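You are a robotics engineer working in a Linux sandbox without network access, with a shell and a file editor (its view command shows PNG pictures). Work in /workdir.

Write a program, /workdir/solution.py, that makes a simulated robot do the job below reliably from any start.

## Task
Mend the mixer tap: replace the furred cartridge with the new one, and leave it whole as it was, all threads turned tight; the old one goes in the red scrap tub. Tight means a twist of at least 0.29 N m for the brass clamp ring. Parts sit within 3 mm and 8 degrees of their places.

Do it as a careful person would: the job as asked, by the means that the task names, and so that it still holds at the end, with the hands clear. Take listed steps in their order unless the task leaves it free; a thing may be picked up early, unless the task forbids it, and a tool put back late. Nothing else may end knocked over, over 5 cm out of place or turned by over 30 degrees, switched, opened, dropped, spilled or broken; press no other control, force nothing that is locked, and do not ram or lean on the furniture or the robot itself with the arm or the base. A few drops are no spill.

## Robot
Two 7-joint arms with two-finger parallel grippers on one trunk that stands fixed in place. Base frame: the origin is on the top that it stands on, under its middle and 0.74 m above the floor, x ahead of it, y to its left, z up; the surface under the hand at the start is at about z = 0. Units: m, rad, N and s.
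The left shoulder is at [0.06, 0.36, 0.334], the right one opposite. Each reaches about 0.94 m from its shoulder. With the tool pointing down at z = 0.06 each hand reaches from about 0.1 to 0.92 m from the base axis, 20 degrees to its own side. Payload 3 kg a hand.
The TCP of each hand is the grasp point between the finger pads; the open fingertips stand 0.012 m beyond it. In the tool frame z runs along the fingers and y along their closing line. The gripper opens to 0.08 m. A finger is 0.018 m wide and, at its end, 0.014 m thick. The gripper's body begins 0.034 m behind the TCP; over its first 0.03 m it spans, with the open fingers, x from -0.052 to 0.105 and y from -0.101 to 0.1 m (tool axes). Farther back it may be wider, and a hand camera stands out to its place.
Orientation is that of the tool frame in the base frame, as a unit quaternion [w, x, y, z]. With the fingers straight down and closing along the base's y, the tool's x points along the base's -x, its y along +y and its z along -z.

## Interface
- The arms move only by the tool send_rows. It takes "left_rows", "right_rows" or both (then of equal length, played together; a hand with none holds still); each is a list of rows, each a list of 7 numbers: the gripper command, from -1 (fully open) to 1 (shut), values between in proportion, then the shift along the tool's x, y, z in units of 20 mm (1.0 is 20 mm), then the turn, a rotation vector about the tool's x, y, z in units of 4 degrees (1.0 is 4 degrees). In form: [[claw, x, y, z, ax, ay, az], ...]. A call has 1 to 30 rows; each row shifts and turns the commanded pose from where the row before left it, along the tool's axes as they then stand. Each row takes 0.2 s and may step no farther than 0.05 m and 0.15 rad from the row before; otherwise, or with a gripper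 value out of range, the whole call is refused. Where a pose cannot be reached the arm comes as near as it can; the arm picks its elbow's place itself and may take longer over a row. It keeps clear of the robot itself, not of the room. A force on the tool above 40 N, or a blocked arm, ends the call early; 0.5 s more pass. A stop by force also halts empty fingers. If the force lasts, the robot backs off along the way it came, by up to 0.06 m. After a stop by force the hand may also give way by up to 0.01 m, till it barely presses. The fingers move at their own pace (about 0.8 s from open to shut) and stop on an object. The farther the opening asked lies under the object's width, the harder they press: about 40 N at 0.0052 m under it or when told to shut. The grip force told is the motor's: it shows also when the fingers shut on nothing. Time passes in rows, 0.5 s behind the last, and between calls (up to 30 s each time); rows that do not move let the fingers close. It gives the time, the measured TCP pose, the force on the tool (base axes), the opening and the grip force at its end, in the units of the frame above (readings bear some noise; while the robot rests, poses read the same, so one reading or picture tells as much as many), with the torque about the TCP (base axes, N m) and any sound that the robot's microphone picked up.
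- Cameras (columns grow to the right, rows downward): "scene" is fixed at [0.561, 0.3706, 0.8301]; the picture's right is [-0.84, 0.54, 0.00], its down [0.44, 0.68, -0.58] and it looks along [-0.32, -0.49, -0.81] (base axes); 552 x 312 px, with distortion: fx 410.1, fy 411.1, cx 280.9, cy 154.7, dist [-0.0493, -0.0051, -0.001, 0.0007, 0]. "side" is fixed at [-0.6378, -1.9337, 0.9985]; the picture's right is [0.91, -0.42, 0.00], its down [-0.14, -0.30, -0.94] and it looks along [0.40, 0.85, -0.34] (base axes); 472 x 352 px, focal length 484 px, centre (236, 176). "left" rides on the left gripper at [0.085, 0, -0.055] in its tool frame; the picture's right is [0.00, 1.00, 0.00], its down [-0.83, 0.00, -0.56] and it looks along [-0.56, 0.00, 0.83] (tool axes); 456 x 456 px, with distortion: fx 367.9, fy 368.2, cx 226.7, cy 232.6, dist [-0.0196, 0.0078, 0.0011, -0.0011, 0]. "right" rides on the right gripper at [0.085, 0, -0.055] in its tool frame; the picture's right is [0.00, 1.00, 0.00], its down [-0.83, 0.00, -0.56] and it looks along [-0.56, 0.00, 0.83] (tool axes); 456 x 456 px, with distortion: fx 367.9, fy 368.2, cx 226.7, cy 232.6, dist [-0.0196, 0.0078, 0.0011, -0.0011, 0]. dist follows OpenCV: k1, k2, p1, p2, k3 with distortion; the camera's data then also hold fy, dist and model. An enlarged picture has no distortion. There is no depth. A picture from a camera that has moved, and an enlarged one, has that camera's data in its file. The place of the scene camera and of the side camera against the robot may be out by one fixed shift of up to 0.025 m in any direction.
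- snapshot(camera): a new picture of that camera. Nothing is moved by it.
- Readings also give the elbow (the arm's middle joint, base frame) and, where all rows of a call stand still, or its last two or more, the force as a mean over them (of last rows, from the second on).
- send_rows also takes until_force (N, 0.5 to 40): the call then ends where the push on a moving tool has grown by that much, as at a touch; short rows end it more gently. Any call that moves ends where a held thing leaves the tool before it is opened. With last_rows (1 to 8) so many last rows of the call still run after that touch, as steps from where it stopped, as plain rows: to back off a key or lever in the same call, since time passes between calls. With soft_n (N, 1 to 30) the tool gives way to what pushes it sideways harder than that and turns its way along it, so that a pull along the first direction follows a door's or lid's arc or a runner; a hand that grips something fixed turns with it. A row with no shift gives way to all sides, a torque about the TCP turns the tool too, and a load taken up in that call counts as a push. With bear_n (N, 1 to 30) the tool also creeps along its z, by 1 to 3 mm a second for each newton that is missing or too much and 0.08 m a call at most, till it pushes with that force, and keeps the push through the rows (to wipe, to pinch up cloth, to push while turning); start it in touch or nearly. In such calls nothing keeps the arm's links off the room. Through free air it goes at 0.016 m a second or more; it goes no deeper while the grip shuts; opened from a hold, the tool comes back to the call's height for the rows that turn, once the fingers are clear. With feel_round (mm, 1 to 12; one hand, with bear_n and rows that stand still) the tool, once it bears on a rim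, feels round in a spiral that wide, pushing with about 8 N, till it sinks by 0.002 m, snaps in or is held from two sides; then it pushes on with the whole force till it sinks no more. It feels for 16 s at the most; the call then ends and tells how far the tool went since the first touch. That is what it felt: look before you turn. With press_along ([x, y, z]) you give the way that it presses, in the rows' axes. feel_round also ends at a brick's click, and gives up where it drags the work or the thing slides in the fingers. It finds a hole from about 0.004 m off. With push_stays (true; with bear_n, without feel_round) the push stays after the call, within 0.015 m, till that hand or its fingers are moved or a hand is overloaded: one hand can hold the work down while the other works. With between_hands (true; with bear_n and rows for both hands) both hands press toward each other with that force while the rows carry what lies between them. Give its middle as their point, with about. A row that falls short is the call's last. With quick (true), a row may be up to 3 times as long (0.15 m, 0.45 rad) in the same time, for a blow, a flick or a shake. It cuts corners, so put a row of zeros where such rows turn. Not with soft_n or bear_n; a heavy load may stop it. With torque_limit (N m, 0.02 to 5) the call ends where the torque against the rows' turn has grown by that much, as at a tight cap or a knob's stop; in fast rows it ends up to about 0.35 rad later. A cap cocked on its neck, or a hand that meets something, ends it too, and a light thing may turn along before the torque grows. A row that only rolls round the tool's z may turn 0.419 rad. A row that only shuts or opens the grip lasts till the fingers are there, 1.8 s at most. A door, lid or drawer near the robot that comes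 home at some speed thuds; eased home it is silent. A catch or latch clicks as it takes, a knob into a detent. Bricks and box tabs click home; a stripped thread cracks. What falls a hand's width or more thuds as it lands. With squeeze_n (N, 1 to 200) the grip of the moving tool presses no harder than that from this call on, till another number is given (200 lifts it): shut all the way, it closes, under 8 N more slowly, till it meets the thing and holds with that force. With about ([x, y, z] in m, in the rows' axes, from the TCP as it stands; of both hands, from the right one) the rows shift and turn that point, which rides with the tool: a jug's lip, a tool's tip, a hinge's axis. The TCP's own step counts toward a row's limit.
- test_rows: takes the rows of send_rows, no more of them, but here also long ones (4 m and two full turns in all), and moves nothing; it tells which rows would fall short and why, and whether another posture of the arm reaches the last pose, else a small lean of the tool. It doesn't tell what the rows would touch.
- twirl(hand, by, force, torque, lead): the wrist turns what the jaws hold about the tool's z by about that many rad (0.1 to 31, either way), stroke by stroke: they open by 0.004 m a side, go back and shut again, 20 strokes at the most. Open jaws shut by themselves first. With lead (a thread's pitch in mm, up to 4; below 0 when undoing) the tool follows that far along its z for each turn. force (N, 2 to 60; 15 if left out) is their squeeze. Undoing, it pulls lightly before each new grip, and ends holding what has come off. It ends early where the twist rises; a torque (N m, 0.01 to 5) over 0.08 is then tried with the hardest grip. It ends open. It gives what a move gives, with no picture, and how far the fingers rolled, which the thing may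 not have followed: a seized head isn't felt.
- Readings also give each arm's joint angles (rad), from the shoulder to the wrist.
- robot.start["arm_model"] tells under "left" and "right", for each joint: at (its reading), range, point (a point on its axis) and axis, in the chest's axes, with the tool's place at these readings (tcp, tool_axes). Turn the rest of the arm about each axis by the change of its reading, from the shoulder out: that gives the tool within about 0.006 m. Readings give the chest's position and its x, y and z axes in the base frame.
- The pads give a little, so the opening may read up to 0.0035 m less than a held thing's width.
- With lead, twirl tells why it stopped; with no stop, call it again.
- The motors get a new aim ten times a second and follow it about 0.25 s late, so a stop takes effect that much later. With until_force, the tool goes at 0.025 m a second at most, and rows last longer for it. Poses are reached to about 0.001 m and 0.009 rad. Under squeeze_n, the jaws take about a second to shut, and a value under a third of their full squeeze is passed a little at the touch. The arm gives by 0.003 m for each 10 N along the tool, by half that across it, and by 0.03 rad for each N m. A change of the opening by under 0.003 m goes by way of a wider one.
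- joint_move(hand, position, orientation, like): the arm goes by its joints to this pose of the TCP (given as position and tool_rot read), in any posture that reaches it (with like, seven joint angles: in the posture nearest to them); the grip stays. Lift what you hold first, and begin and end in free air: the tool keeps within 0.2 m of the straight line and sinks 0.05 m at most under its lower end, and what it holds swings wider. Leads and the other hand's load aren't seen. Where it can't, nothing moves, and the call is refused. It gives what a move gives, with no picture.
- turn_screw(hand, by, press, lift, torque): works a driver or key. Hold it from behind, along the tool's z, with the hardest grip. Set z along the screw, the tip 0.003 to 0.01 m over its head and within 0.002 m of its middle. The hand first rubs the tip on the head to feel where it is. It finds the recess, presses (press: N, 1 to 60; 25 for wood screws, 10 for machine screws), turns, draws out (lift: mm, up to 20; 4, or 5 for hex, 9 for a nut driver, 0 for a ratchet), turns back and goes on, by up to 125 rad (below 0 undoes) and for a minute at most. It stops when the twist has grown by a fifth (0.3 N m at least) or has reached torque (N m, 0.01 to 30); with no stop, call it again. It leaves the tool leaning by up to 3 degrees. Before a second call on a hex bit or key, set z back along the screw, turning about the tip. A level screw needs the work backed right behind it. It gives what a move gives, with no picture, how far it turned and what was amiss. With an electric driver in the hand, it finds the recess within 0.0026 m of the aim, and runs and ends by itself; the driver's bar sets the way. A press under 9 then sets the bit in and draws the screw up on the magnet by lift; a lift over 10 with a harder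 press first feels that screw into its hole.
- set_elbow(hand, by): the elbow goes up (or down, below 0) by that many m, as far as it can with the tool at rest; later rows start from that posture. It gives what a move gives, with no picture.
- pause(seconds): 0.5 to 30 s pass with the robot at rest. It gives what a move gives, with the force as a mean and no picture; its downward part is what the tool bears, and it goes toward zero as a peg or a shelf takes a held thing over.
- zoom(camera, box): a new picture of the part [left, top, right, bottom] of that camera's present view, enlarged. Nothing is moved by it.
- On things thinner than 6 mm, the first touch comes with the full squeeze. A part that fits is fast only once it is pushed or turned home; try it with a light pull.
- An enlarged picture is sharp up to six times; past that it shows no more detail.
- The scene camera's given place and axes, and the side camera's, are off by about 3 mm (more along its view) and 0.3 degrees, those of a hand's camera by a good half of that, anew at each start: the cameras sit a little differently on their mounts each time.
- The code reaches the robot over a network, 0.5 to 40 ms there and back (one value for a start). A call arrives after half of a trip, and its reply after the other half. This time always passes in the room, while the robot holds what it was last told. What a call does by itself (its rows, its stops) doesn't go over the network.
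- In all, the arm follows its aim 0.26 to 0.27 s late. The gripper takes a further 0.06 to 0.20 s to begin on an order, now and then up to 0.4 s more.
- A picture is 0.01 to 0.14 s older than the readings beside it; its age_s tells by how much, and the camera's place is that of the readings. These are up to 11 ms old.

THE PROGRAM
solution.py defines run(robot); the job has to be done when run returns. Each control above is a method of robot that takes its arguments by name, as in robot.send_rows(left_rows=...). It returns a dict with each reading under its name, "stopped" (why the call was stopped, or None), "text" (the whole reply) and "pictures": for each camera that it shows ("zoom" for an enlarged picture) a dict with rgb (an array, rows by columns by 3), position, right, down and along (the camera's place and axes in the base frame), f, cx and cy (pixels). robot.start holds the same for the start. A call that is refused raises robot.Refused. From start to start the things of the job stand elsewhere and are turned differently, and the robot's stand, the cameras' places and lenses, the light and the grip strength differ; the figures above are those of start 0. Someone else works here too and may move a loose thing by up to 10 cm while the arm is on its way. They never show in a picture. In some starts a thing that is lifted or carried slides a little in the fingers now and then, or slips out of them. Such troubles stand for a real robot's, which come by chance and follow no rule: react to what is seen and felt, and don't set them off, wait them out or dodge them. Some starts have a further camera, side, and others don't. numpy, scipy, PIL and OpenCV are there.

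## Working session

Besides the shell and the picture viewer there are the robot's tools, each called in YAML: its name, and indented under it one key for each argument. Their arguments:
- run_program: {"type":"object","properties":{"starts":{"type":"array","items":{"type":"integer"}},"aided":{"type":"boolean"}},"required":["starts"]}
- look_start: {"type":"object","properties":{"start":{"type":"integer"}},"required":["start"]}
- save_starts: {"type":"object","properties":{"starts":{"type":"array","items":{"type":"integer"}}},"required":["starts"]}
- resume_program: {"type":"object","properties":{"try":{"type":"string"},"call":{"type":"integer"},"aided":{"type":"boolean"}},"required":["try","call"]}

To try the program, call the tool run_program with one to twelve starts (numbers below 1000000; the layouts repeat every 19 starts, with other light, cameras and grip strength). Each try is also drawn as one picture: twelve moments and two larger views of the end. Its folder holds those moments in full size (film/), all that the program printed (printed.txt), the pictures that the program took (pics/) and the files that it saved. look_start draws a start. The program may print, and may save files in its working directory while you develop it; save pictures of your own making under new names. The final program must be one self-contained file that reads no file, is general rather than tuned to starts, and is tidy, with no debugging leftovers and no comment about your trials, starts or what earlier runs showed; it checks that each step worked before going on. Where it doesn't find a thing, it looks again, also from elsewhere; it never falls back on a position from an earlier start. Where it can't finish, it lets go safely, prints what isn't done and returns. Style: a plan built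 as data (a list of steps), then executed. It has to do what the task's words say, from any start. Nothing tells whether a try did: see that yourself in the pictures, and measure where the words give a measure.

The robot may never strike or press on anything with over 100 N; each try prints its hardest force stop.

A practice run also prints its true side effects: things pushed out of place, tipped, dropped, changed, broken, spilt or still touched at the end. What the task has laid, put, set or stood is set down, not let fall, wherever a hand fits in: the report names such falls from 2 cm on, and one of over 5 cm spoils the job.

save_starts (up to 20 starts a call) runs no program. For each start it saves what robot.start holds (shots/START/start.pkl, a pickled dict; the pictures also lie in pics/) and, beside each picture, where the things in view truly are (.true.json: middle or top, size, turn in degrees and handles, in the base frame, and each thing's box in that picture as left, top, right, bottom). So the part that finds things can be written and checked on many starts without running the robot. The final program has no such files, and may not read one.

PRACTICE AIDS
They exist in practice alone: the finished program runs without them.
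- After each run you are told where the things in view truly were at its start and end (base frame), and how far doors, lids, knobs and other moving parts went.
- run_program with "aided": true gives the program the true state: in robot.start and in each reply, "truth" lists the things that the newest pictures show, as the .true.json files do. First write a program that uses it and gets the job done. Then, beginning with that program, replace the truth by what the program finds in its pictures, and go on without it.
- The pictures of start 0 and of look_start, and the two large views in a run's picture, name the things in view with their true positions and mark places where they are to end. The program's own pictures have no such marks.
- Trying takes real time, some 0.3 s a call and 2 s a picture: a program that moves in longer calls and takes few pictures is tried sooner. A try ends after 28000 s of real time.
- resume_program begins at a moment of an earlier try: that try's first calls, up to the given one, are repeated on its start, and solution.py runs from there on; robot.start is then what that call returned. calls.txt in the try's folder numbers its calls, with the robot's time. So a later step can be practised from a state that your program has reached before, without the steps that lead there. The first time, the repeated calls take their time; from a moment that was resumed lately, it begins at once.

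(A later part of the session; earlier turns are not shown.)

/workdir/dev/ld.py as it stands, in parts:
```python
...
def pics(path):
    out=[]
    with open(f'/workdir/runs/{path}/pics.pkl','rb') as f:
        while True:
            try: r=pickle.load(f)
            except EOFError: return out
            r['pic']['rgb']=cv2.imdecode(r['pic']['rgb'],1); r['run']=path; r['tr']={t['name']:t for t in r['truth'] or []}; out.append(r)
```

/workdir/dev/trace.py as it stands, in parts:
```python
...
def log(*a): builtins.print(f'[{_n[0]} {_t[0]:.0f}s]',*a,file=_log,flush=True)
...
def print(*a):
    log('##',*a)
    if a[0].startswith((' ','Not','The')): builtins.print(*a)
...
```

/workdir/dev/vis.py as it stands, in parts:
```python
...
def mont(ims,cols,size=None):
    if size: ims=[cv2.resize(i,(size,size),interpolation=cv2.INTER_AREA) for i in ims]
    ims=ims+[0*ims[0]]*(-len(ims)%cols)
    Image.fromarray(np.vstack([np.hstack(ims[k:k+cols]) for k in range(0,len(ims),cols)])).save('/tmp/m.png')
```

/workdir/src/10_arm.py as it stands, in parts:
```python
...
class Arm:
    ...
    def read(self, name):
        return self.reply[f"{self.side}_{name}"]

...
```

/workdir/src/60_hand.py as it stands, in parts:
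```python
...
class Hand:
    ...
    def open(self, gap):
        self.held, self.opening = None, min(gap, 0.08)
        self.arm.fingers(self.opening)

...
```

```bash
cd /workdir && sed -n '/## fit the lever/,$p' runs/021_start0/log.txt | cut -c1-330 | head -42; echo; sed -n '/## fit the lever/,$p' runs/021_start12/log.txt | cut -c1-330 | head -34
```

```text
[416 555s] ## fit the lever
[417 557s]      send 1 {'squeeze_n': 200} [0.3379 0.0012 0.1959] [-52.3  -0.3  -0.4] F [-0.24, -0.04, -0.09] T 0.0 gap 0.0659     
[419 561s]      send 14  [0.5371 0.3019 0.1006] [-16.8   0.1   0.3] F [0.0, 0.1, -0.2] T -0.02 gap 0.0659    q[-0.8  0.4  0.8  2.4 -0.6  0.5  0.2] 
[420 562s]      send 2  [0.5372 0.3019 0.1002] [-16.8   0.1   0.3] F [0.02, 0.01, 0.23] T 0.02 gap 0.0659     
[422 562s] lever_by_dots [   0.5401    0.3014    0.     -194.6758] (array([   0.5404,    0.3013,    0.    , -195.    ]), 0)
[422 562s] measure lever [   0.5402    0.3015    0.     -195.0047] seen 0.94 was [   0.5397    0.3017    0.     -194.7109] true (array([   0.5404,    0.3013,    0.    , -195.    ]), 0)
[423 564s]      send 6  [0.5375 0.3035 0.0481] [-16.8   0.1   0.3] F [-0.1, -0.7, -0.7] T 0.01 gap 0.0659    q[-0.6  0.5  0.6  2.4 -0.7  0.4  0.4] 
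[424 565s]      send 1  [0.5396 0.3022 0.0518] [-16.7   0.    0.2] F [0.2, -0.1, 0.6] T 0.0 gap 0.0659     
[425 567s]      send 8 {'until_force': 4} [0.5418 0.3015 0.0149] [-16.7   0.    0.2] F [0.1, 0.4, -0.4] T 0.01 gap 0.0659     
[426 568s]      send 1  [0.5391 0.3012 0.0142] [-16.8   0.1  -0.2] F [0.3, -0.5, 0.3] T -0.01 gap 0.0659     
[427 569s]      send 1  [0.5406 0.3015 0.0145] [-16.8   0.1  -0.2] F [0.7, 0.4, -0.4] T 0.01 gap 0.0659     
[428 570s]      send 1 {'squeeze_n': 200} [0.5405 0.3015 0.0146] [-17.2   0.    0. ] F [0.07, 0.0, 0.12] T -0.02 gap 0.0416 ('gf', 40.3)    
[429 572s]      send 3  [0.5395 0.3027 0.0264] [-17.2   0.    0. ] F [0.4, 0.0, -1.4] T -0.02 gap 0.0416     
[430 573s]      send 3  [0.5397 0.3016 0.0646] [-17.1   0.    0. ] F [-0.4, -0.2, -0.2] T 0.02 gap 0.0416     
[432 575s]      send 15  [0.4712 0.1968 0.1996] [-11.9  -0.3   0. ] F [1.2, -0.4, 0.6] T 0.05 gap 0.0001  STOP stopped in row 10 (left hand): the held thing left the tool; the commanded pose is now the measured one HEARD thud q[-0.8 -0.3  1.2  2.6  0.4  0.7 -0.1] 
[432 575s] ##   the lever has left the fingers
[433 576s]      send 1 {'squeeze_n': 200} [0.4716 0.1984 0.1996] [-11.9  -0.3   0. ] F [-0.12, -0.07, -0.11] T 0.0 gap 0.0422     
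[434 577s]      send 1 {'until_force': 20} [0.4715 0.1982 0.2008] [-11.9  -0.3   0. ] F [-1.1, -0.5, -0.1] T -0.03 gap 0.0422     
[436 579s]      send 6  [0.4823 0.1931 0.2799] [-21.4  19.    0.2] F [0.5, -0.1, -0.5] T -0.01 gap 0.0422    q[-0.9 -0.1  1.2  2.2  0.1  1.3 -0.1] 
[437 580s]      send 2  [0.4823 0.193  0.2797] [-21.4  19.    0.2] F [-0.3, -0.21, -0.04] T 0.0 gap 0.0422     
[439 580s] lever_by_dots None (array([   0.6832,    0.2803,   -0.008 , -188.    ]), 176)
[439 580s] measure lever [   0.4436    0.1385    0.     -189.6904] seen 0.0 was [   0.471     0.1969    0.     -189.6904] true (array([   0.6832,    0.2803,   -0.008 , -188.    ]), 176)
[440 580s] lever_by_dots None (array([   0.6832,    0.2803,   -0.008 , -188.    ]), 176)
[440 580s] measure lever [   0.5921    0.14      0.     -189.6904] seen 0.0 was [   0.471     0.1969    0.     -189.6904] true (array([   0.6832,    0.2803,   -0.008 , -188.    ]), 176)
[441 580s] lever_by_dots None (array([   0.6832,    0.2803,   -0.008 , -188.    ]), 176)
[441 580s] measure lever [   0.6146    0.29      0.     -189.6904] seen 0.0 was [   0.471     0.1969    0.     -189.6904] true (array([   0.6832,    0.2803,   -0.008 , -188.    ]), 176)
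[442 580s] lever_by_dots None (array([   0.6832,    0.2803,   -0.008 , -188.    ]), 176)
[442 580s] measure lever [   0.6656    0.224     0.     -189.6904] seen 0.0 was [   0.471     0.1969    0.     -189.6904] true (array([   0.6832,    0.2803,   -0.008 , -188.    ]), 176)
[443 583s]      join 0  [0.4822 0.1923 0.2795] [-21.7  19.    0.2] F [0.0, 0.1, -0.6] T 0.03 gap 0.0422    q[-1.2  0.5  1.7  2.2 -0.5  1.4  0.4] 
[445 585s]      send 10  [0.4731 0.1846 0.3401] [-81.9  18.9   0. ] F [0.1, -0.6, 0.1] T 0.0 gap 0.0422    q[-1.2  0.7  1.9  2.2 -0.8  1.6 -0.4] 
[446 586s]      send 2  [0.4731 0.1846 0.3401] [-81.7  19.   -0. ] F [-0.1, 0.2, -0.07] T 0.0 gap 0.0422     
[448 586s] lever_by_dots None (array([   0.6832,    0.2803,   -0.008 , -188.    ]), 176)
[448 586s] measure lever [   0.5966    0.1407    0.     -189.6904] seen 0.0 was [   0.471     0.1969    0.     -189.6904] true (array([   0.6832,    0.2803,   -0.008 , -188.    ]), 176)
[449 586s] lever_by_dots None (array([   0.6832,    0.2803,   -0.008 , -188.    ]), 176)
[449 586s] measure lever [   0.6176    0.2877    0.     -189.6904] seen 0.0 was [   0.471     0.1969    0.     -189.6904] true (array([   0.6832,    0.2803,   -0.008 , -188.    ]), 176)
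[450 586s] lever_by_dots None (array([   0.6832,    0.2803,   -0.008 , -188.    ]), 176)
[450 586s] measure lever [   0.6776    0.2787    0.     -189.6904] seen 0.0 was [   0.471     0.1969    0.     -189.6904] true (array([   0.6832,    0.2803,   -0.008 , -188.    ]), 176)
[451 586s] lever_by_dots None (array([   0.6832,    0.2803,   -0.008 , -188.    ]), 176)
[451 586s] measure lever [   0.2441   -0.0468    0.     -189.6904] seen 0.0 was [   0.471     0.1969    0.     -189.6904] true (array([   0.6832,    0.2803,   -0.008 , -188.    ]), 176)
[452 589s]      join 0  [0.3642 0.0853 0.4904] [-44.9  27.9  -0. ] F [-0.5, 0.3, 0.2] T 0.0 gap 0.0422    q[-0.9  0.5  2.   1.8 -0.3  2.1  0.4] 
[453 590s]      send 2  [0.3644 0.0854 0.4904] [-44.9  27.9  -0. ] F [0.27, -0.08, 0.02] T 0.02 gap 0.0422     
[455 590s] lever_by_dots None (array([   0.6832,    0.2803,   -0.008 , -188.    ]), 176)

[469 583s] ## fit the lever
[470 585s]      send 1 {'squeeze_n': 200} [0.3388 0.001  0.1947] [-52.1   0.3  -0.5] F [0.16, 0.06, -0.26] T -0.02 gap 0.0662     
[472 588s]      send 8  [0.3974 0.1616 0.1001] [-40.2   0.7  -0. ] F [0.0, -0.2, 0.6] T 0.01 gap 0.0662    q[-0.5  0.1  1.   2.7 -0.3  0.4  0.1] 
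[473 588s]      send 2  [0.3974 0.1612 0.1   ] [-40.2   0.6  -0.2] F [-0.05, -0.2, 0.02] T -0.02 gap 0.0662     
[475 588s] lever_by_dots [   0.3996    0.1605    0.     -217.878 ] (array([   0.3994,    0.1604,    0.    , -218.    ]), 0)
[475 588s] measure lever [   0.3998    0.1606    0.     -218.4914] seen 0.93 was [   0.3988    0.1605    0.     -218.0342] true (array([   0.3994,    0.1604,    0.    , -218.    ]), 0)
[476 591s]      send 6  [0.3977 0.162  0.0468] [-40.2   0.6  -0.2] F [-0.3, -0.2, 1.6] T -0.02 gap 0.0662    q[-0.2  0.3  0.6  2.7 -0.8  0.3  0.4] 
[477 591s]      send 1  [0.3988 0.1608 0.0512] [-40.2   0.3   0. ] F [1.0, -0.6, -0.8] T 0.02 gap 0.0662     
[478 594s]      send 8 {'until_force': 4} [0.3996 0.1613 0.0139] [-40.2   0.3   0. ] F [0.6, 0.0, 0.3] T -0.01 gap 0.0662     
[479 595s]      send 1 {'squeeze_n': 200} [0.3995 0.1612 0.014 ] [-40.2   0.1  -0. ] F [0.09, -0.21, 0.21] T -0.01 gap 0.0415 ('gf', 38.0)    
[480 596s]      send 3  [0.3998 0.1611 0.0257] [-40.2   0.3   0. ] F [0.5, -1.2, -1.0] T -0.02 gap 0.0415     
[481 598s]      send 3  [0.3986 0.1606 0.0631] [-40.2   0.1  -0. ] F [0.1, -0.4, -0.7] T 0.01 gap 0.0415     
[483 600s]      send 10  [0.3409 0.0086 0.2003] [-3.1  0.   0.7] F [-0.7, -0.2, 0.3] T 0.01 gap 0.0  STOP stopped in row 10 (left hand): the held thing left the tool; the commanded pose is now the measured one HEARD thud q[-0.5 -0.4  1.4  2.5  0.5  0.8  0.5] 
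[483 600s] ##   the lever has left the fingers
[484 602s]      send 1 {'squeeze_n': 200} [0.3409 0.0087 0.2001] [-3.1  0.1  0.7] F [-0.24, 0.23, 0.15] T 0.01 gap 0.0417     
[486 603s]      send 2  [0.341  0.0009 0.2103] [-2.1  0.2  0.2] F [0.2, 0.1, 0.6] T -0.01 gap 0.0417     
[487 604s]      send 2  [0.3408 0.0009 0.2102] [-2.2  0.2  0.1] F [0.11, 0.31, -0.12] T -0.01 gap 0.0417     
[489 604s] lever_by_dots None (array([ 0.4788,  0.1379,  0.    , 81.    ]), 0)
[489 604s] measure lever [   0.3404    0.0001    0.1392 -179.7472] seen 0.0 was [   0.3415    0.0087    0.     -181.3441] true (array([ 0.4788,  0.1379,  0.    , 81.    ]), 0)
[489 604s] measure_on_tap lever rise -7.2 seen 0.61 true (array([ 0.4788,  0.1379,  0.    , 81.    ]), 0)
[490 606s]      send 1 {'squeeze_n': 200} [0.3408 0.001  0.2106] [-2.2  0.2  0.1] F [0.09, -0.38, -0.1] T 0.02 gap 0.0616     
[492 607s]      send 1  [0.341  0.0005 0.2007] [-2.1  0.2  0.2] F [0.2, 0.4, -0.5] T -0.01 gap 0.0616     
[493 607s]      send 1  [0.3412 0.0015 0.1909] [-2.1  0.2  0.2] F [-0.1, 0.6, 0.4] T 0.02 gap 0.0616     
[494 608s]      send 1  [ 0.3406 -0.0005  0.1911] [-2.2 -0.5  0. ] F [-0.1, 0.6, -0.1] T -0.04 gap 0.0616     
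[495 610s]      send 8 {'until_force': 4} [ 0.3406 -0.0008  0.154 ] [-2.1 -0.2  0. ] F [-0.6, -0.5, 0.4] T -0.04 gap 0.0616     
[496 611s]      send 1  [ 0.3405 -0.0008  0.154 ] [-2.1 -0.2  0. ] F [0.2, -0.1, 0.8] T 0.01 gap 0.0616     
[497 612s]      send 1  [0.3397 0.0007 0.1539] [-2.2  0.3 -0.4] F [0.2, -0.6, 0.0] T 0.0 gap 0.0616     
[498 612s]      send 1  [0.3397 0.0006 0.1539] [-2.1  0.2  0.1] F [-0.1, 1.1, -0.7] T -0.01 gap 0.0616     
[499 613s]      send 1  [0.3404 0.0003 0.1538] [-2.1 -0.3  0. ] F [0.0, 0.0, -0.5] T 0.02 gap 0.0616     
[500 615s]      send 1 {'squeeze_n': 200} [ 0.3405 -0.0003  0.1539] [-1.9 -0.3  0. ] F [0.28, 0.33, 0.19] T 0.13 gap 0.0083 ('gf', 38.2)    
[500 615s] ##   the fingers did not find the lever
[501 616s]      send 1 {'squeeze_n': 200} [ 0.3405 -0.0004  0.1539] [-2.3 -0.3  0. ] F [-0.03, 0.2, -0.05] T 0.02 gap 0.0622     
[502 619s]      send 10 {'until_force': 20} [ 0.3408 -0.0001  0.1989] [-2.2 -0.3  0. ] F [-0.9, 0.4, 0.5] T 0.02 gap 0.0622     
[503 619s]      send 1 {'squeeze_n': 200} [ 0.3408 -0.0006  0.1988] [-2.3 -0.3  0. ] F [0.07, -0.31, -0.29] T 0.02 gap 0.0622     
```

```bash
cd /workdir && ls runs/021_start0/film; python3 - <<'EOF'
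exec(open('dev/vis.py').read())
ims=[]
P=[r for r in pics('021_start0') if r['n']>425 and r['n']<490 and r['kind']=='snapshot']
for r in P: print(r['n'],r['tag'],r['pose'],r['tr'].get('mixer lever',{}).get('centre'),r['tr'].get('mixer lever',{}).get('tilt'))
mont([r['pic']['rgb'] for r in P],4,380)
EOF
```

```text
00_0s.png
01_39s.png
02_63s.png
03_100s.png
04_141s.png
05_179s.png
06_250s.png
07_310s.png
08_431s.png
09_595s.png
10_662s.png
11_766s.png
438 find lever [  0.48   0.19   0.28 -21.36  19.01   0.17] [0.65, 0.285, 0.012] 176
447 find lever [  0.47   0.18   0.34 -81.7   19.02  -0.01] [0.65, 0.285, 0.012] 176
454 find lever [  0.36   0.09   0.49 -44.95  27.91  -0.03] [0.65, 0.285, 0.012] 176
461 find lever [  0.22  -0.13   0.49 -79.81  26.02  -0.23] [0.65, 0.285, 0.012] 176
468 find lever [  0.3   -0.21   0.43 -70.14  23.88  -0.13] [0.65, 0.285, 0.012] 176
475 find lever [  0.54   0.02   0.47 -35.24  26.05  -0.03] [0.65, 0.285, 0.012] 176
482 find lever [ 0.47  0.36  0.49 -0.4  25.88 -0.21] [0.65, 0.285, 0.012] 176
```

View /tmp/m.png

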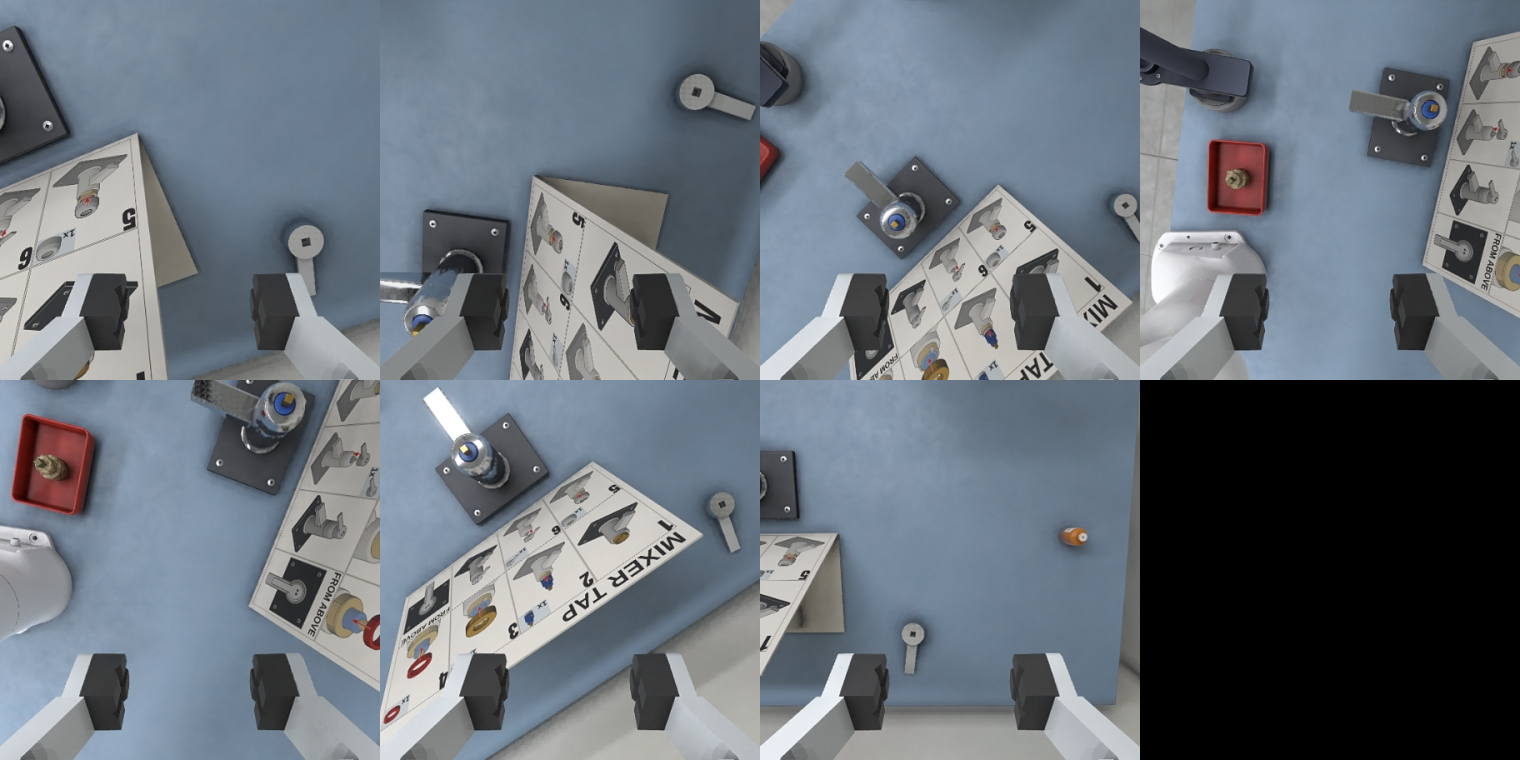

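```bash
cd /workdir; show(){ awk -v a=$2 -v b=$3 '{n=substr($1,2)+0; if(n>=a&&n<=b) print}' runs/$1/log.txt | sed -E 's/STOP stopped in //; s/\(left hand\): //' | cut -c1-${4:-215}; }; echo ---9; show 021_start9 118 130; echo ---15; show 021_start15 158 172; echo ---11; show 021_start11 200 216 | grep -v test:; echo ---16; show 021_start16 72 90| grep -v test:
```

```text
---9
[118 155s]      send 14  [ 0.3397 -0.0002  0.1238] [22.7  0.1  0. ] F [-6.2, 2.6, 5.3] T -0.07 gap 0.0481    q[ 0.2  0.2  0.7  2.5 -0.2  0.5  1.5] 
[119 156s]      send 1 {'squeeze_n': 200} [ 0.3397 -0.0001  0.1237] [22.7  0.1  0. ] F [-0.37, -0.02, 0.25] T -0.02 gap 0.0586     
[120 158s]      send 8  [0.3408 0.0004 0.1231] [-127.6   -0.1    0.1] F [-0.5, -0.7, -0.3] T 0.01 gap 0.0586    q[-0.2  0.3  1.1  2.5 -0.5  0.5 -0.9] 
[121 159s]      send 1  [0.3407 0.0005 0.123 ] [-127.    -0.2    0.1] F [0.1, 0.3, 0.7] T -0.01 gap 0.0586     
[122 160s]      send 1  [0.3407 0.0005 0.123 ] [-127.    -0.2    0.1] F [-0.2, 1.1, -1.0] T 0.0 gap 0.0586     
[123 161s]      send 1  [ 0.3402 -0.0008  0.1246] [-127.5    0.4   -0.2] F [-0.9, -0.2, -0.5] T 0.06 gap 0.0586     
[124 161s]      send 1  [ 0.3402 -0.001   0.1238] [-127.1   -0.3    0. ] F [0.7, 0.0, -0.4] T -0.01 gap 0.0586     
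[125 162s]      send 1 {'squeeze_n': 200} [ 0.3397 -0.0005  0.1239] [-127.1   -0.2   -0.2] F [-0.14, 0.14, -0.26] T -0.03 gap 0.0474 ('gf', 38.2) row 1 the force on the tool passed its limit at 40 N (the readings ar
[126 166s]      send 14  [0.3404 0.0002 0.1242] [23.2  0.2 -0.1] F [4.5, -0.3, -1.3] T -0.02 gap 0.0474    q[ 0.3  0.2  0.6  2.5 -0.2  0.5  1.4] 
[127 167s]      send 5 {'until_force': 8} [0.3404 0.0002 0.1242] [23.5  0.2 -0.1] F [1.6, 3.8, 0.6] T 0.04 gap 0.0474  row 5 the force on the tool changed by as much as was asked; the commanded pose now lies on the 
[128 168s]      send 1 {'squeeze_n': 200} [ 0.34   -0.0009  0.1242] [23.   0.2  0. ] F [0.49, 0.67, 0.28] T 0.0 gap 0.0586     
[129 170s]      send 8  [ 0.3403 -0.0005  0.1243] [-128.2    0.4   -0.1] F [0.0, 0.6, 1.2] T 0.04 gap 0.0586    q[-0.2  0.3  1.   2.5 -0.5  0.5 -1. ] 
[130 171s]      send 1  [ 0.3401 -0.0014  0.1241] [-127.7    0.4    0. ] F [-0.2, 0.5, -0.1] T 0.0 gap 0.0586     
---15
[158 220s]      send 10 {'until_force': 25} [ 0.3393 -0.0003  0.1506] [22.4  0.1  0. ] F [0.5, 0.0, -0.3] T -0.02 gap 0.0472     
[159 221s]      send 3  [ 0.3406 -0.001   0.1629] [22.4  0.1  0. ] F [0.9, -0.7, -1.0] T 0.01 gap 0.0472     
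[160 222s]      send 3  [ 0.3387 -0.0016  0.2013] [22.4  0.1 -0.1] F [0.1, 0.3, -0.9] T -0.01 gap 0.0472     
[162 229s]      send 25  [ 0.1404 -0.0224  0.079 ] [-128.2   -0.3   -0.2] F [-0.4, -0.1, -1.1] T -0.01 gap 0.0472    q[ 0.9  0.2  0.4  2.7 -0.2  0.3 -0.7] 
[163 230s]      send 2  [ 0.1406 -0.0226  0.0788] [-128.    -0.3   -0.2] F [-0.2, 0.05, -0.63] T -0.02 gap 0.0472     
[164 230s] measure_in_hand brass clamp ring shift [-0.5  0.  -0.4] seen 1.0 true [ 0.6 -0.  -0.7] 118.2 tilt 0
[165 233s]      send 11 {'until_force': 3.0} [ 0.1383 -0.0194  0.0226] [-128.6   -0.3   -0.1] F [0.0, 0.1, -0.1] T 0.01 gap 0.0472     
[166 235s]      send 14 {'until_force': 3.0} [ 0.1398 -0.0203  0.0163] [-128.6   -0.3   -0.1] F [-0.4, -0.4, -0.8] T -0.02 gap 0.0472  row 9 the force on the tool passed its limit at 40 N (the readings are from afte
[167 236s]      send 1 {'squeeze_n': 200} [ 0.1398 -0.0203  0.0162] [-128.6   -0.3   -0.1] F [0.2, 0.11, 0.17] T 0.0 gap 0.0644     
[168 237s]      send 3  [ 0.1399 -0.0196  0.0282] [-128.6   -0.3   -0.1] F [0.1, 0.4, 0.1] T -0.01 gap 0.0644     
[169 238s]      send 3  [ 0.1404 -0.0198  0.0644] [-128.6   -0.3    0. ] F [0.1, 0.0, 0.1] T -0.02 gap 0.0644     
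[169 238s] ## put the furred cartridge in the scrap tub
[170 239s]      send 1 {'squeeze_n': 200} [ 0.1401 -0.0196  0.0642] [-128.6   -0.3   -0.1] F [0.02, 0.09, 0.0] T -0.02 gap 0.0434     
[172 243s]      send 15  [0.3387 0.0002 0.1994] [-52.1  -0.3  -0.1] F [-0.8, -0.8, -0.3] T 0.02 gap 0.0434    q[ 0.4 -0.1  0.5  2.5  0.1  0.7 -0. ] 
---11
[206 272s]      send 30  [0.1404 0.0505 0.2806] [11.6  0.   0. ] F [0.1, 0.2, 0.1] T 0.0 gap 0.0478    q[-1.   0.9  2.4  2.8 -0.7  1.2  2.1] 
[207 274s]      send 5  [0.1136 0.0761 0.1448] [11.5  0.1  0.2] F [0.5, -0.3, 0.9] T -0.01 gap 0.0478    q[-1.1  0.5  2.3  3.  -0.7  0.6  2.1] 
[208 275s]      send 2  [0.1138 0.0761 0.1444] [11.4  0.1  0.2] F [-0.09, -0.3, 0.19] T -0.01 gap 0.0478     
[210 275s] measure new cartridge [  0.1139   0.0763   0.     117.    ] seen 0.98 was [  0.1139   0.0758   0.     117.    ] true (array([   0.113,    0.078,    0.   , -242.   ]), 0)
[211 277s]      send 6  [0.1153 0.0773 0.0911] [11.5  0.1  0.2] F [-0.7, -0.2, -0.1] T -0.01 gap 0.0478    q[-0.9  0.2  2.1  3.  -0.7  0.3  2. ] 
[212 277s]      send 1  [0.1129 0.0769 0.091 ] [11.4  0.1  0.2] F [-1.4, 0.2, -0.6] T 0.0 gap 0.0478     
[213 279s]      send 8 {'until_force': 4} [0.1133 0.0762 0.0697] [11.5 -0.1 -0.2] F [0.5, 0.7, 0.4] T 0.01 gap 0.0478     
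[213 279s] ##   the fingers met something on their way round the new cartridge
[214 280s]      send 1 {'squeeze_n': 200} [0.1133 0.0762 0.0697] [11.5 -0.1 -0.2] F [-0.11, -0.13, 0.03] T 0.01 gap 0.0598     
[215 286s]      send 27 {'until_force': 20} [0.1137 0.0768 0.1989] [11.5 -0.1 -0.2] F [0.1, -0.5, 0.2] T 0.02 gap 0.0598     
[216 287s]      send 1 {'squeeze_n': 200} [0.1137 0.0768 0.1988] [11.5 -0.1 -0.2] F [0.0, 0.04, -0.56] T 0.01 gap 0.0478     
---16
[72 95s]      send 1 {'squeeze_n': 200} [ 0.3405 -0.001   0.1345] [-52.   -0.1   0.1] F [-0.33, 0.11, -0.08] T 0.02 gap 0.0349 ('gf', 32.3)    
[73 98s]      send 10 {'until_force': 25} [ 0.3398 -0.0007  0.154 ] [-52.   0.   0.] F [0.3, -0.2, 0.7] T 0.01 gap 0.0349     
[74 99s]      send 3  [ 0.34   -0.001   0.1662] [-52.   -0.1   0.1] F [-0.3, -0.1, 0.7] T -0.03 gap 0.0349     
[75 100s]      send 3  [ 0.3401 -0.001   0.2006] [-52.   -0.1   0.1] F [1.0, 0.8, 0.0] T 0.0 gap 0.0349     
[77 104s]      send 9  [0.1804 0.0398 0.0741] [-39.7  -0.3   0.2] F [0.3, -1.1, -0.3] T -0.01 gap 0.0349    q[-0.9 -0.1  2.2  2.9  0.5  0.2  0.2] 
[78 105s]      send 2  [0.1805 0.0397 0.0743] [-39.6  -0.2   0.2] F [0.18, 0.02, -0.01] T -0.01 gap 0.0349     
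[79 105s] measure_in_hand red stop ring shift [-0.   0.  -0.5] seen 0.97 true [-0.  -0.1 -0.5] -0.4 tilt 0
[80 107s]      send 11 {'until_force': 3.0} [0.1798 0.0389 0.0485] [-39.4  -0.6   0.3] F [0.0, 0.2, 0.7] T 0.0 gap 0.0349  row 7 the force on the tool changed by as much as was asked; the commanded pose now lies on 
[80 107s] ##   something lies where the red stop ring was to go
[81 113s]      send 30 {'until_force': 20} [0.1826 0.0361 0.1951] [-39.4  -0.3   0.2] F [0.5, 0.5, -0.2] T -0.04 gap 0.0349     
[82 114s]      send 1 {'until_force': 20} [0.1826 0.0371 0.2002] [-39.4  -0.3   0.2] F [-0.2, 0.1, 0.9] T -0.02 gap 0.0349     
[84 118s]      send 15  [ 0.4207 -0.223   0.0714] [-68.2   0.2  -0.5] F [-0.1, 0.5, 0.1] T -0.03 gap 0.0349    q[ 0.4  0.9  0.7  1.6 -0.7  0.9  0.2] 
[85 119s]      send 2  [ 0.4209 -0.2226  0.0715] [-68.2   0.2  -0.5] F [-0.07, -0.27, -0.2] T -0.01 gap 0.0349     
[86 119s] measure_in_hand red stop ring shift [-0.6  0.  -0.4] seen 0.99 true [ 0.2 -0.5 -1.3] 0.2 tilt 1
[87 122s]      send 11 {'until_force': 3.0} [ 0.4216 -0.2223  0.0172] [-68.2   0.2  -0.5] F [0.0, -0.8, 0.6] T 0.01 gap 0.0349     
[88 124s]      send 14 {'until_force': 3.0} [ 0.4218 -0.2226  0.0127] [-68.2   0.2  -0.5] F [-0.9, -0.1, 0.0] T -0.04 gap 0.0349  row 8 the force on the tool changed by as much as was asked; the commanded pose now l
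[89 125s]      send 1 {'squeeze_n': 200} [ 0.4218 -0.2226  0.0127] [-68.2   0.2  -0.5] F [0.03, -0.3, -0.08] T -0.02 gap 0.053     
[90 126s]      send 3  [ 0.4214 -0.2222  0.0251] [-68.1   0.3  -0.6] F [-0.2, 0.1, -0.3] T 0.02 gap 0.053     
```

```bash
cd /workdir && cat > dev/show.sh <<'EOF'
#!/bin/bash
awk -v a=$2 -v b=$3 '{n=substr($1,2)+0; if(n>=a&&n<=b) print}' /workdir/runs/$1/log.txt | sed -E 's/STOP stopped in /STOP /; s/\(left hand\): //; s/the force on the tool changed by as much as was asked.*(HEARD.*)?/touch \1/; s/ +/ /g; s/\{.squeeze_n.: 200\}/fingers/' | cut -c1-${4:-200}
EOF
chmod +x dev/show.sh; dev/show.sh 021_start4 686 762 190 | grep -v 'test:' | grep -v lever_by; dev/show.sh 021_start4 700 722 170 | grep 'test:' | head -8
```

```text
[686 759s] measure_on_tap chrome dome rise 0.8 seen 0.9 true (array([ 0.01 , -0.2 , 0.103, -8. ]), 0)
[686 759s] ## fit the lever
[687 761s] send 1 fingers [ 0.011 -0.199 0.1927] [-65.2 0.2 0.1] F [0.11, -0.06, -0.05] T -0.01 gap 0.0664 
[690 765s] MOVED mixer lever [0.283, -0.244, 0.017] -> [0.299, -0.253, 0.017] 47.0 tilt 0
[690 765s] send 16 [ 0.2606 -0.2185 0.0947] [-60.6 0.5 0.2] F [-1.0, 1.1, 0.1] T 0.05 gap 0.0664 q[ 0.5 0.7 0.8 1.9 -0.7 0.8 0.6] 
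[691 766s] MOVED mixer lever [0.299, -0.253, 0.017] -> [0.359, -0.287, 0.017] 55.0 tilt 0
[691 766s] send 2 [ 0.2607 -0.2182 0.0947] [-60.7 0.5 0.4] F [0.0, -0.05, -0.21] T 0.0 gap 0.0664 
[693 766s] measure lever [ 0.3325 -0.2681 0. -35.3019] seen 0.97 was [ 0.2593 -0.2202 0. -45.3546] true (array([ 0.3316, -0.2678, 0. , -35. ]), 0)
[695 769s] send 9 [ 0.3327 -0.2653 0.0964] [-26.6 0.2 0.7] F [0.0, -0.9, 0.4] T 0.02 gap 0.0664 q[ 0.6 0.8 0.6 1.6 -0.6 0.9 1. ] 
[696 770s] send 2 [ 0.3328 -0.2652 0.0966] [-26.7 0.2 0.7] F [0.03, -0.15, 0.13] T 0.0 gap 0.0664 
[698 770s] measure lever [ 0.3322 -0.2685 0. -36.054 ] seen 0.94 was [ 0.3325 -0.2681 0. -35.3019] true (array([ 0.3316, -0.2678, 0. , -35. ]), 0)
[699 772s] send 6 [ 0.3327 -0.2666 0.0437] [-26.7 0.2 0.7] F [0.0, 0.2, 0.8] T 0.01 gap 0.0664 q[ 0.6 0.9 0.6 1.6 -0.7 0.8 1.1] 
[700 773s] send 1 [ 0.3318 -0.268 0.0509] [-26.7 0.3 0.2] F [-0.3, 0.0, 0.2] T 0.0 gap 0.0664 
[701 774s] send 1 [ 0.3321 -0.2685 0.0514] [-26.2 0. -0.4] F [-0.6, -0.1, 0.3] T -0.01 gap 0.0664 
[702 776s] send 8 {'until_force': 4} [ 0.3329 -0.2682 0.0135] [-26.2 0. -0.4] F [-0.1, -0.5, 0.2] T 0.0 gap 0.0664 
[703 777s] send 1 [ 0.3323 -0.2691 0.0149] [-26.7 -0.1 0.1] F [0.0, -0.3, 0.3] T 0.02 gap 0.0664 
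[704 778s] send 1 fingers [ 0.332 -0.269 0.0151] [-26.7 -0.2 0.2] F [0.1, 0.22, 0.28] T -0.02 gap 0.0416 ('gf', 29.7) 
[705 780s] send 3 [ 0.3314 -0.2697 0.0259] [-26.7 -0.2 0.2] F [-0.8, -1.0, -1.1] T -0.02 gap 0.0416 
[706 781s] send 3 [ 0.3312 -0.2693 0.0637] [-26.7 -0.2 0.2] F [0.5, -0.3, -1.2] T 0.0 gap 0.0416 
[712 784s] send 14 [ 0.2392 -0.1014 0.3196] [-68.5 -0.1 0.1] F [0.3, 0.0, 0.2] T 0.02 gap 0.0416 q[ 0.1 -0.3 1. 2.3 0.3 1. -0.2] 
[712 784s] REFUSED joint_move it found no way there; nothing moved
[716 784s] REFUSED joint_move it found no way there; nothing moved
[718 791s] send 15 [0.3185 0.1594 0.0755] [-35.2 0.1 0.2] F [-0.2, 0.1, -0.6] T 0.03 gap 0.0416 q[-0.3 0.1 0.9 2.9 -0.3 0.2 0.2] 
[719 792s] send 2 [0.3185 0.1594 0.0754] [-35.2 0.1 0.2] F [-0.14, 0.02, -0.71] T 0.03 gap 0.0416 
[721 792s] measure_in_hand lever shift [ 0. 0. -0.7] seen 0.96 true [0.1 0.3 1.3] 1.5 tilt 1
[722 795s] send 11 {'until_force': 3.0} [0.3191 0.1591 0.0215] [-35.3 0.1 0.2] F [-0.2, -0.2, -1.6] T 0.02 gap 0.0416 
[723 797s] send 14 {'until_force': 3.0} [0.3194 0.1594 0.0153] [-35.2 0.1 0.2] F [0.4, 0.6, 1.4] T 0.0 gap 0.0416 STOP row 8 touch 
[724 798s] send 1 fingers [0.3194 0.1594 0.0152] [-35.2 0.1 0.2] F [-0.33, 0.22, 0.0] T 0.0 gap 0.0607 
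[725 799s] send 3 [0.3195 0.1595 0.027 ] [-35.2 0.1 0.2] F [0.2, -0.9, -0.4] T -0.01 gap 0.0607 
[726 800s] send 4 [0.3196 0.1596 0.0837] [-35.3 0. 0. ] F [0.6, -0.8, 0.4] T 0.03 gap 0.0607 
[726 800s] ## the lever has to be taken anew
[727 801s] send 1 fingers [0.3196 0.1595 0.0837] [-35.3 0. 0.1] F [0.28, -0.06, -0.05] T 0.0 gap 0.0728 
[728 807s] send 24 {'until_force': 20} [0.3191 0.1601 0.1989] [-35.3 0. 0.1] F [-0.9, -1.1, 0.2] T -0.01 gap 0.0728 
[729 808s] send 1 fingers [0.3192 0.1601 0.1988] [-35.3 0. 0.1] F [0.25, -0.36, -0.16] T 0.0 gap 0.0665 
[731 809s] send 3 [0.319 0.1582 0.1034] [-37.9 -0.1 0.1] F [-0.1, -0.4, 0.2] T 0.01 gap 0.0665 
[732 810s] send 2 [0.319 0.1582 0.1033] [-37.9 -0.2 0.1] F [-0.09, 0.29, -0.01] T 0.02 gap 0.0665 
[734 810s] measure lever [ 0.3199 0.1587 0. -41.584 ] seen 0.92 was [ 0.3193 0.1595 0. -44.5091] true (array([ 0.3195, 0.1598, 0. , -43. ]), 0)
[735 812s] send 6 [0.32 0.1576 0.0505] [-37.8 -0.1 0. ] F [0.4, -0.2, 0.0] T -0.01 gap 0.0665 q[-0.1 0.2 0.5 2.9 -0.8 0.1 0.6] 
[736 813s] send 1 [0.3199 0.1593 0.0515] [-37.7 -0.1 -0.1] F [-0.2, 0.7, 0.1] T 0.01 gap 0.0665 
[737 815s] send 8 {'until_force': 4} [0.3196 0.1594 0.0148] [-37.8 -0.1 -0.1] F [0.4, 0.4, -0.1] T 0.01 gap 0.0665 
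[738 817s] send 1 fingers [0.3195 0.1594 0.0148] [-37.8 -0.1 -0.1] F [-0.17, -0.18, 0.11] T 0.0 gap 0.0415 ('gf', 29.8) 
[739 818s] send 3 [0.3204 0.1604 0.0263] [-37.7 -0.1 -0.1] F [-0.3, 0.2, -1.4] T 0.0 gap 0.0415 
[740 819s] send 3 [0.3208 0.1596 0.0649] [-37.7 -0.1 -0.1] F [-0.8, -0.5, 0.0] T 0.02 gap 0.0415 
[746 824s] send 16 [ 0.2406 -0.0991 0.3219] [-68.4 -0.4 -0.3] F [1.3, -0.4, -0.4] T -0.03 gap 0.0415 q[-0.1 -0.4 1.2 2.3 0.4 1.1 -0.3] 
[746 824s] REFUSED joint_move it found no way there; nothing moved
[750 824s] REFUSED joint_move it found no way there; nothing moved
[752 830s] send 12 [ 0.2799 -0.2204 0.0759] [-49.7 0. -0.3] F [-0.2, -0.4, -0.8] T 0.0 gap 0.0415 q[ 0.7 0.7 0.6 1.9 -0.6 0.7 0.7] 
[753 831s] send 2 [ 0.2796 -0.2205 0.0767] [-49.5 0. -0.3] F [0.08, -0.13, -0.91] T 0.03 gap 0.0415 
[755 831s] measure_in_hand lever shift [0.8 0. 0. ] seen 0.9 true [0.5 0.2 0.9] -1.7 tilt 0
[756 834s] send 11 {'until_force': 3.0} [ 0.2805 -0.2187 0.0217] [-49.5 0. -0.3] F [0.3, -0.3, -1.2] T -0.03 gap 0.0415 
[757 836s] send 14 {'until_force': 3.0} [ 0.2799 -0.2193 0.015 ] [-49.5 0. -0.3] F [-0.6, -0.4, -0.2] T 0.01 gap 0.0415 STOP row 9 touch 
[758 838s] send 1 fingers [ 0.2799 -0.2193 0.0149] [-49.5 0. -0.3] F [-0.07, 0.16, -0.22] T -0.03 gap 0.0605 
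[759 839s] send 3 [ 0.28 -0.2189 0.0268] [-49.5 0. -0.3] F [-0.4, 0.3, -0.1] T 0.01 gap 0.0605 
[760 840s] send 4 [ 0.2795 -0.2204 0.0826] [-49.7 -0.1 -0.3] F [0.6, 0.3, -0.1] T -0.02 gap 0.0605 
[760 840s] ## the lever has to be taken anew
[761 841s] send 1 fingers [ 0.2795 -0.2205 0.0825] [-49.7 -0.1 -0.3] F [0.05, -0.06, -0.04] T -0.03 gap 0.0723 
[762 846s] send 24 {'until_force': 20} [ 0.2803 -0.2195 0.1991] [-49.5 -0.1 -0.3] F [-0.3, 0.4, -0.4] T 0.01 gap 0.0723 
[707 781s] test: fall short: row 9, 10, 11, 12, 13, 14, 15, 16, 17, 18, 19, 20, 21, 22, 23, 24, 25, 26 (row 9: the arm would meet the other arm; sh
[708 781s] test: fall short: row 23, 24, 25, 26, 27, 28, 29 (row 23: joint 2, 7 at its end (1 is at the shoulder); short by 0.001 m and 0.14 rad; n
[709 781s] test: fall short: row 24, 25, 26, 27, 28, 29, 30 (row 24: joint 2, 7 at its end (1 is at the shoulder); short by 0.001 m and 0.262 rad; 
[710 781s] test: fall short: row 22, 23, 24, 25, 26, 27, 28, 29 (row 22: joint 7 at its end (1 is at the shoulder); short by 0.0 m and 0.105 rad; n
[713 784s] test: fall short: row 11, 12, 13, 14, 15, 16, 17, 18, 19, 20, 21, 22, 23, 24, 25, 26, 27, 28 (row 11: the arm would meet the other arm; 
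[714 784s] test: fall short: row 22, 23, 24, 25, 26, 27, 28, 29, 30 (row 22: joint 1, 7 at its end (1 is at the shoulder); short by 0.001 m and 0.1
[715 784s] test: fall short: row 19, 20, 21, 22, 23, 24, 25, 26 (row 19: joint 2, 7 at its end (1 is at the shoulder); short by 0.001 m and 0.192 r
[716 784s] test: fall short: row 18, 19, 20, 21, 22, 23, 24, 25, 26 (row 18: joint 7 at its end (1 is at the shoulder); short by 0.0 m and 0.087 ra
```

```bash
cd /workdir && dev/show.sh 021_start4 59 84 200 | grep -v lever_by | cut -c1-190 | grep -v 'test:'; dev/show.sh 021_start4 59 84 330 | grep 'test:' | tail -5; grep -n 'window' runs/021_*/log.txt | cut -c1-120; dev/show.sh 021_start11 213 213 900;  dev/show.sh 021_start4 762 919 140 | grep -E 'measure lever|##|fingers .*gf'
```

```text
[71 42s] send 30 [0.27 0.02 0.27] [-45.1 -0.1 0. ] F [-0.1, -0.1, 0.5] T -0.02 gap 0.062 q[-1. 0.7 2.1 2.6 -0.7 1.1 0.8] 
[72 46s] send 16 [ 0.0097 -0.1986 0.1995] [-15.2 -0.1 0.1] F [-0.5, 0.2, 0.3] T 0.01 gap 0.062 q[ 0.6 0.4 1.1 2.1 -0.5 0.9 1.8] 
[73 47s] send 1 [ 0.0098 -0.1993 0.1905] [-15.2 -0.1 0. ] F [-0.6, 0.3, -0.4] T 0.03 gap 0.062 
[74 48s] send 1 [ 0.0097 -0.2007 0.1904] [-15.2 -0.1 0.1] F [-0.2, -0.7, -0.2] T 0.02 gap 0.062 
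[75 50s] send 8 {'until_force': 4} [ 0.0087 -0.201 0.1516] [-15.2 -0.1 0.1] F [0.4, 0.2, 0.6] T -0.01 gap 0.062 
[76 50s] send 1 [ 0.0093 -0.2009 0.1532] [-15.2 -0.1 0.1] F [-0.6, 0.1, 0.3] T -0.01 gap 0.062 
[77 52s] send 1 fingers [ 0.0095 -0.2001 0.1527] [-15.2 0.2 -0. ] F [0.16, 3.24, 0.37] T 0.01 gap 0.0416 ('gf', 29.8) 
[78 54s] send 10 {'until_force': 25} [ 0.0103 -0.201 0.1736] [-15.2 0.2 -0. ] F [-0.4, 0.1, -0.9] T 0.0 gap 0.0416 HEARD pop 
[79 56s] send 3 [ 0.0096 -0.2007 0.1865] [-15.2 0.2 -0. ] F [-0.6, 0.0, -1.8] T 0.01 gap 0.0416 
[80 56s] send 1 [ 0.0103 -0.2011 0.2022] [-15.2 0.2 -0. ] F [-0.4, 0.0, -1.2] T -0.02 gap 0.0416 
[69 34s] test: fall short: row 1, 23, 24 (row 1: the arm would meet the other arm; short by 0.022 m and 0.017 rad; another posture of the arm rea
[81 56s] test: fall short: row 2, 3, 4, 5, 6, 7, 8, 9, 10, 11, 12, 13, 14, 15, 16, 17, 18, 19, 20 (row 2: the arm would meet the other arm; short
[82 56s] test: fall short: row 21, 22, 23, 24, 25, 26, 27 (row 21: the arm would meet the other arm; short by 0.034 m and 0.0 rad; no clear postu
[83 56s] test: fall short: row 23, 24, 25, 26, 27, 28, 29 (row 23: the arm would meet the other arm; short by 0.033 m and 0.0 rad; no clear postu
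[84 56s] test: fall short: row 1, 2, 3, 4, 5, 6, 7, 8, 9, 10, 11, 12, 13, 14, 15, 16, 17, 18, 19, 20, 21, 22, 23, 24, 25, 26, 27 (row 1: the arm 
runs/021_start0/log.txt:83:[98 129s] window (np.float64(-186.13620400787934), np.float64(81.86379599212066))
runs/021_start10/log.txt:80:[95 122s] window (np.float64(-186.1503954141939), np.float64(81.8496045858061))
runs/021_start11/log.txt:84:[96 121s] window (np.float64(-229.5601251252795), np.float64(-21.560125125279498))
runs/021_start12/log.txt:86:[101 128s] window (np.float64(-186.081159686486), np.float64(81.91884031351402))
runs/021_start13/log.txt:85:[100 124s] window (np.float64(-186.10813222849046), np.float64(81.89186777150954))
runs/021_start14/log.txt:87:[101 128s] window (np.float64(-186.0942799938294), np.float64(81.90572000617061))
runs/021_start15/log.txt:86:[101 128s] window (np.float64(-186.17019805231865), np.float64(81.82980194768135))
runs/021_start16/log.txt:87:[102 137s] window (np.float64(-186.14286015466928), np.float64(81.8571398453307))
runs/021_start2/log.txt:93:[105 132s] window (np.float64(-229.56210174702488), np.float64(-21.562101747024897))
runs/021_start4/log.txt:138:[148 145s] window (np.float64(-119.14212226371095), np.float64(-11.142122263710945))
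runs/021_start6/log.txt:159:[167 127s] window (np.float64(-99.02731455560846), np.float64(-31.027314555608456))
runs/021_start9/log.txt:88:[103 127s] window (np.float64(-186.11068875458793), np.float64(81.88931124541207))
[213 279s] send 8 {'until_force': 4} [0.1133 0.0762 0.0697] [11.5 -0.1 -0.2] F [0.5, 0.7, 0.4] T 0.01 gap 0.0478 
[213 279s] ## the fingers met something on their way round the new cartridge
[768 849s] measure lever [ 0.2797 -0.2199 0. -54.9589] seen 0.97 was [ 0.2803 -0.2199 0. -53.3143] true (array([ 0.2798, -0.2196, 0. , -55. 
[772 856s] send 1 fingers [ 0.2798 -0.2205 0.0136] [-49. 0.2 -0.4] F [0.07, -0.15, 0.2] T -0.04 gap 0.0415 ('gf', 30.7) 
[806 878s] ## the lever has to be taken anew
[814 887s] measure lever [ 0.3186 0.1588 0. -40.4268] seen 0.92 was [ 0.3185 0.1593 0. -42.6533] true (array([ 0.3181, 0.1594, 0. , -42. ]),
[821 896s] send 1 fingers [0.3189 0.1589 0.0141] [-37.3 -0.4 -0.1] F [-0.11, 0.06, 0.12] T 0.0 gap 0.0416 ('gf', 30.2) 
[844 921s] ## the lever has to be taken anew
[852 931s] measure lever [ 0.1196 -0.0394 0. -46.6426] seen 0.94 was [ 0.1209 -0.0399 0. -45.3913] true (array([ 0.1197, -0.0389, 0. , -46. 
[857 939s] send 1 fingers [ 0.1198 -0.0394 0.0143] [-51.2 -0. -0.1] F [0.02, 0.15, 0.24] T -0.01 gap 0.0415 ('gf', 29.5) 
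[880 961s] ## the lever has to be taken anew
[888 970s] measure lever [ 0.2799 -0.221 0. -49.6856] seen 0.97 was [ 0.2798 -0.2203 0. -49.3589] true (array([ 0.28 , -0.2207, 0. , -49. ])
[892 977s] send 1 fingers [ 0.2798 -0.2214 0.0138] [-49. -0.1 0. ] F [-0.17, -0.24, 0.12] T 0.02 gap 0.0413 ('gf', 29.6) 
[915 998s] ## the lever has to be taken anew
[919 1006s] ## Not done: fit the lever; take the hand away
```

```bash
cd /workdir && python3 - <<'EOF'
exec(open('dev/vis.py').read())
ims=[]
for run,ns in (('021_start4',(285,)),('021_start16',(356,365,79)),('021_start14',(465,)),('021_start12',(489,)),('021_start0',(184,)),('021_start11',(209,))):
    for r in pics(run):
        if r['n'] in ns: ims.append(r['pic']['rgb']); print(run,r['n'],r['tag'])
mont(ims,4,380)
EOF
```

```text
021_start4 285 look_at_load
021_start16 79 look_at_load
021_start16 356 look_at_load
021_start16 365 look_at_load
021_start14 465 look_at_load
021_start12 489 sees_on_tap lever
021_start0 184 look_at_load
021_start11 209 pick_up new cartridge
```

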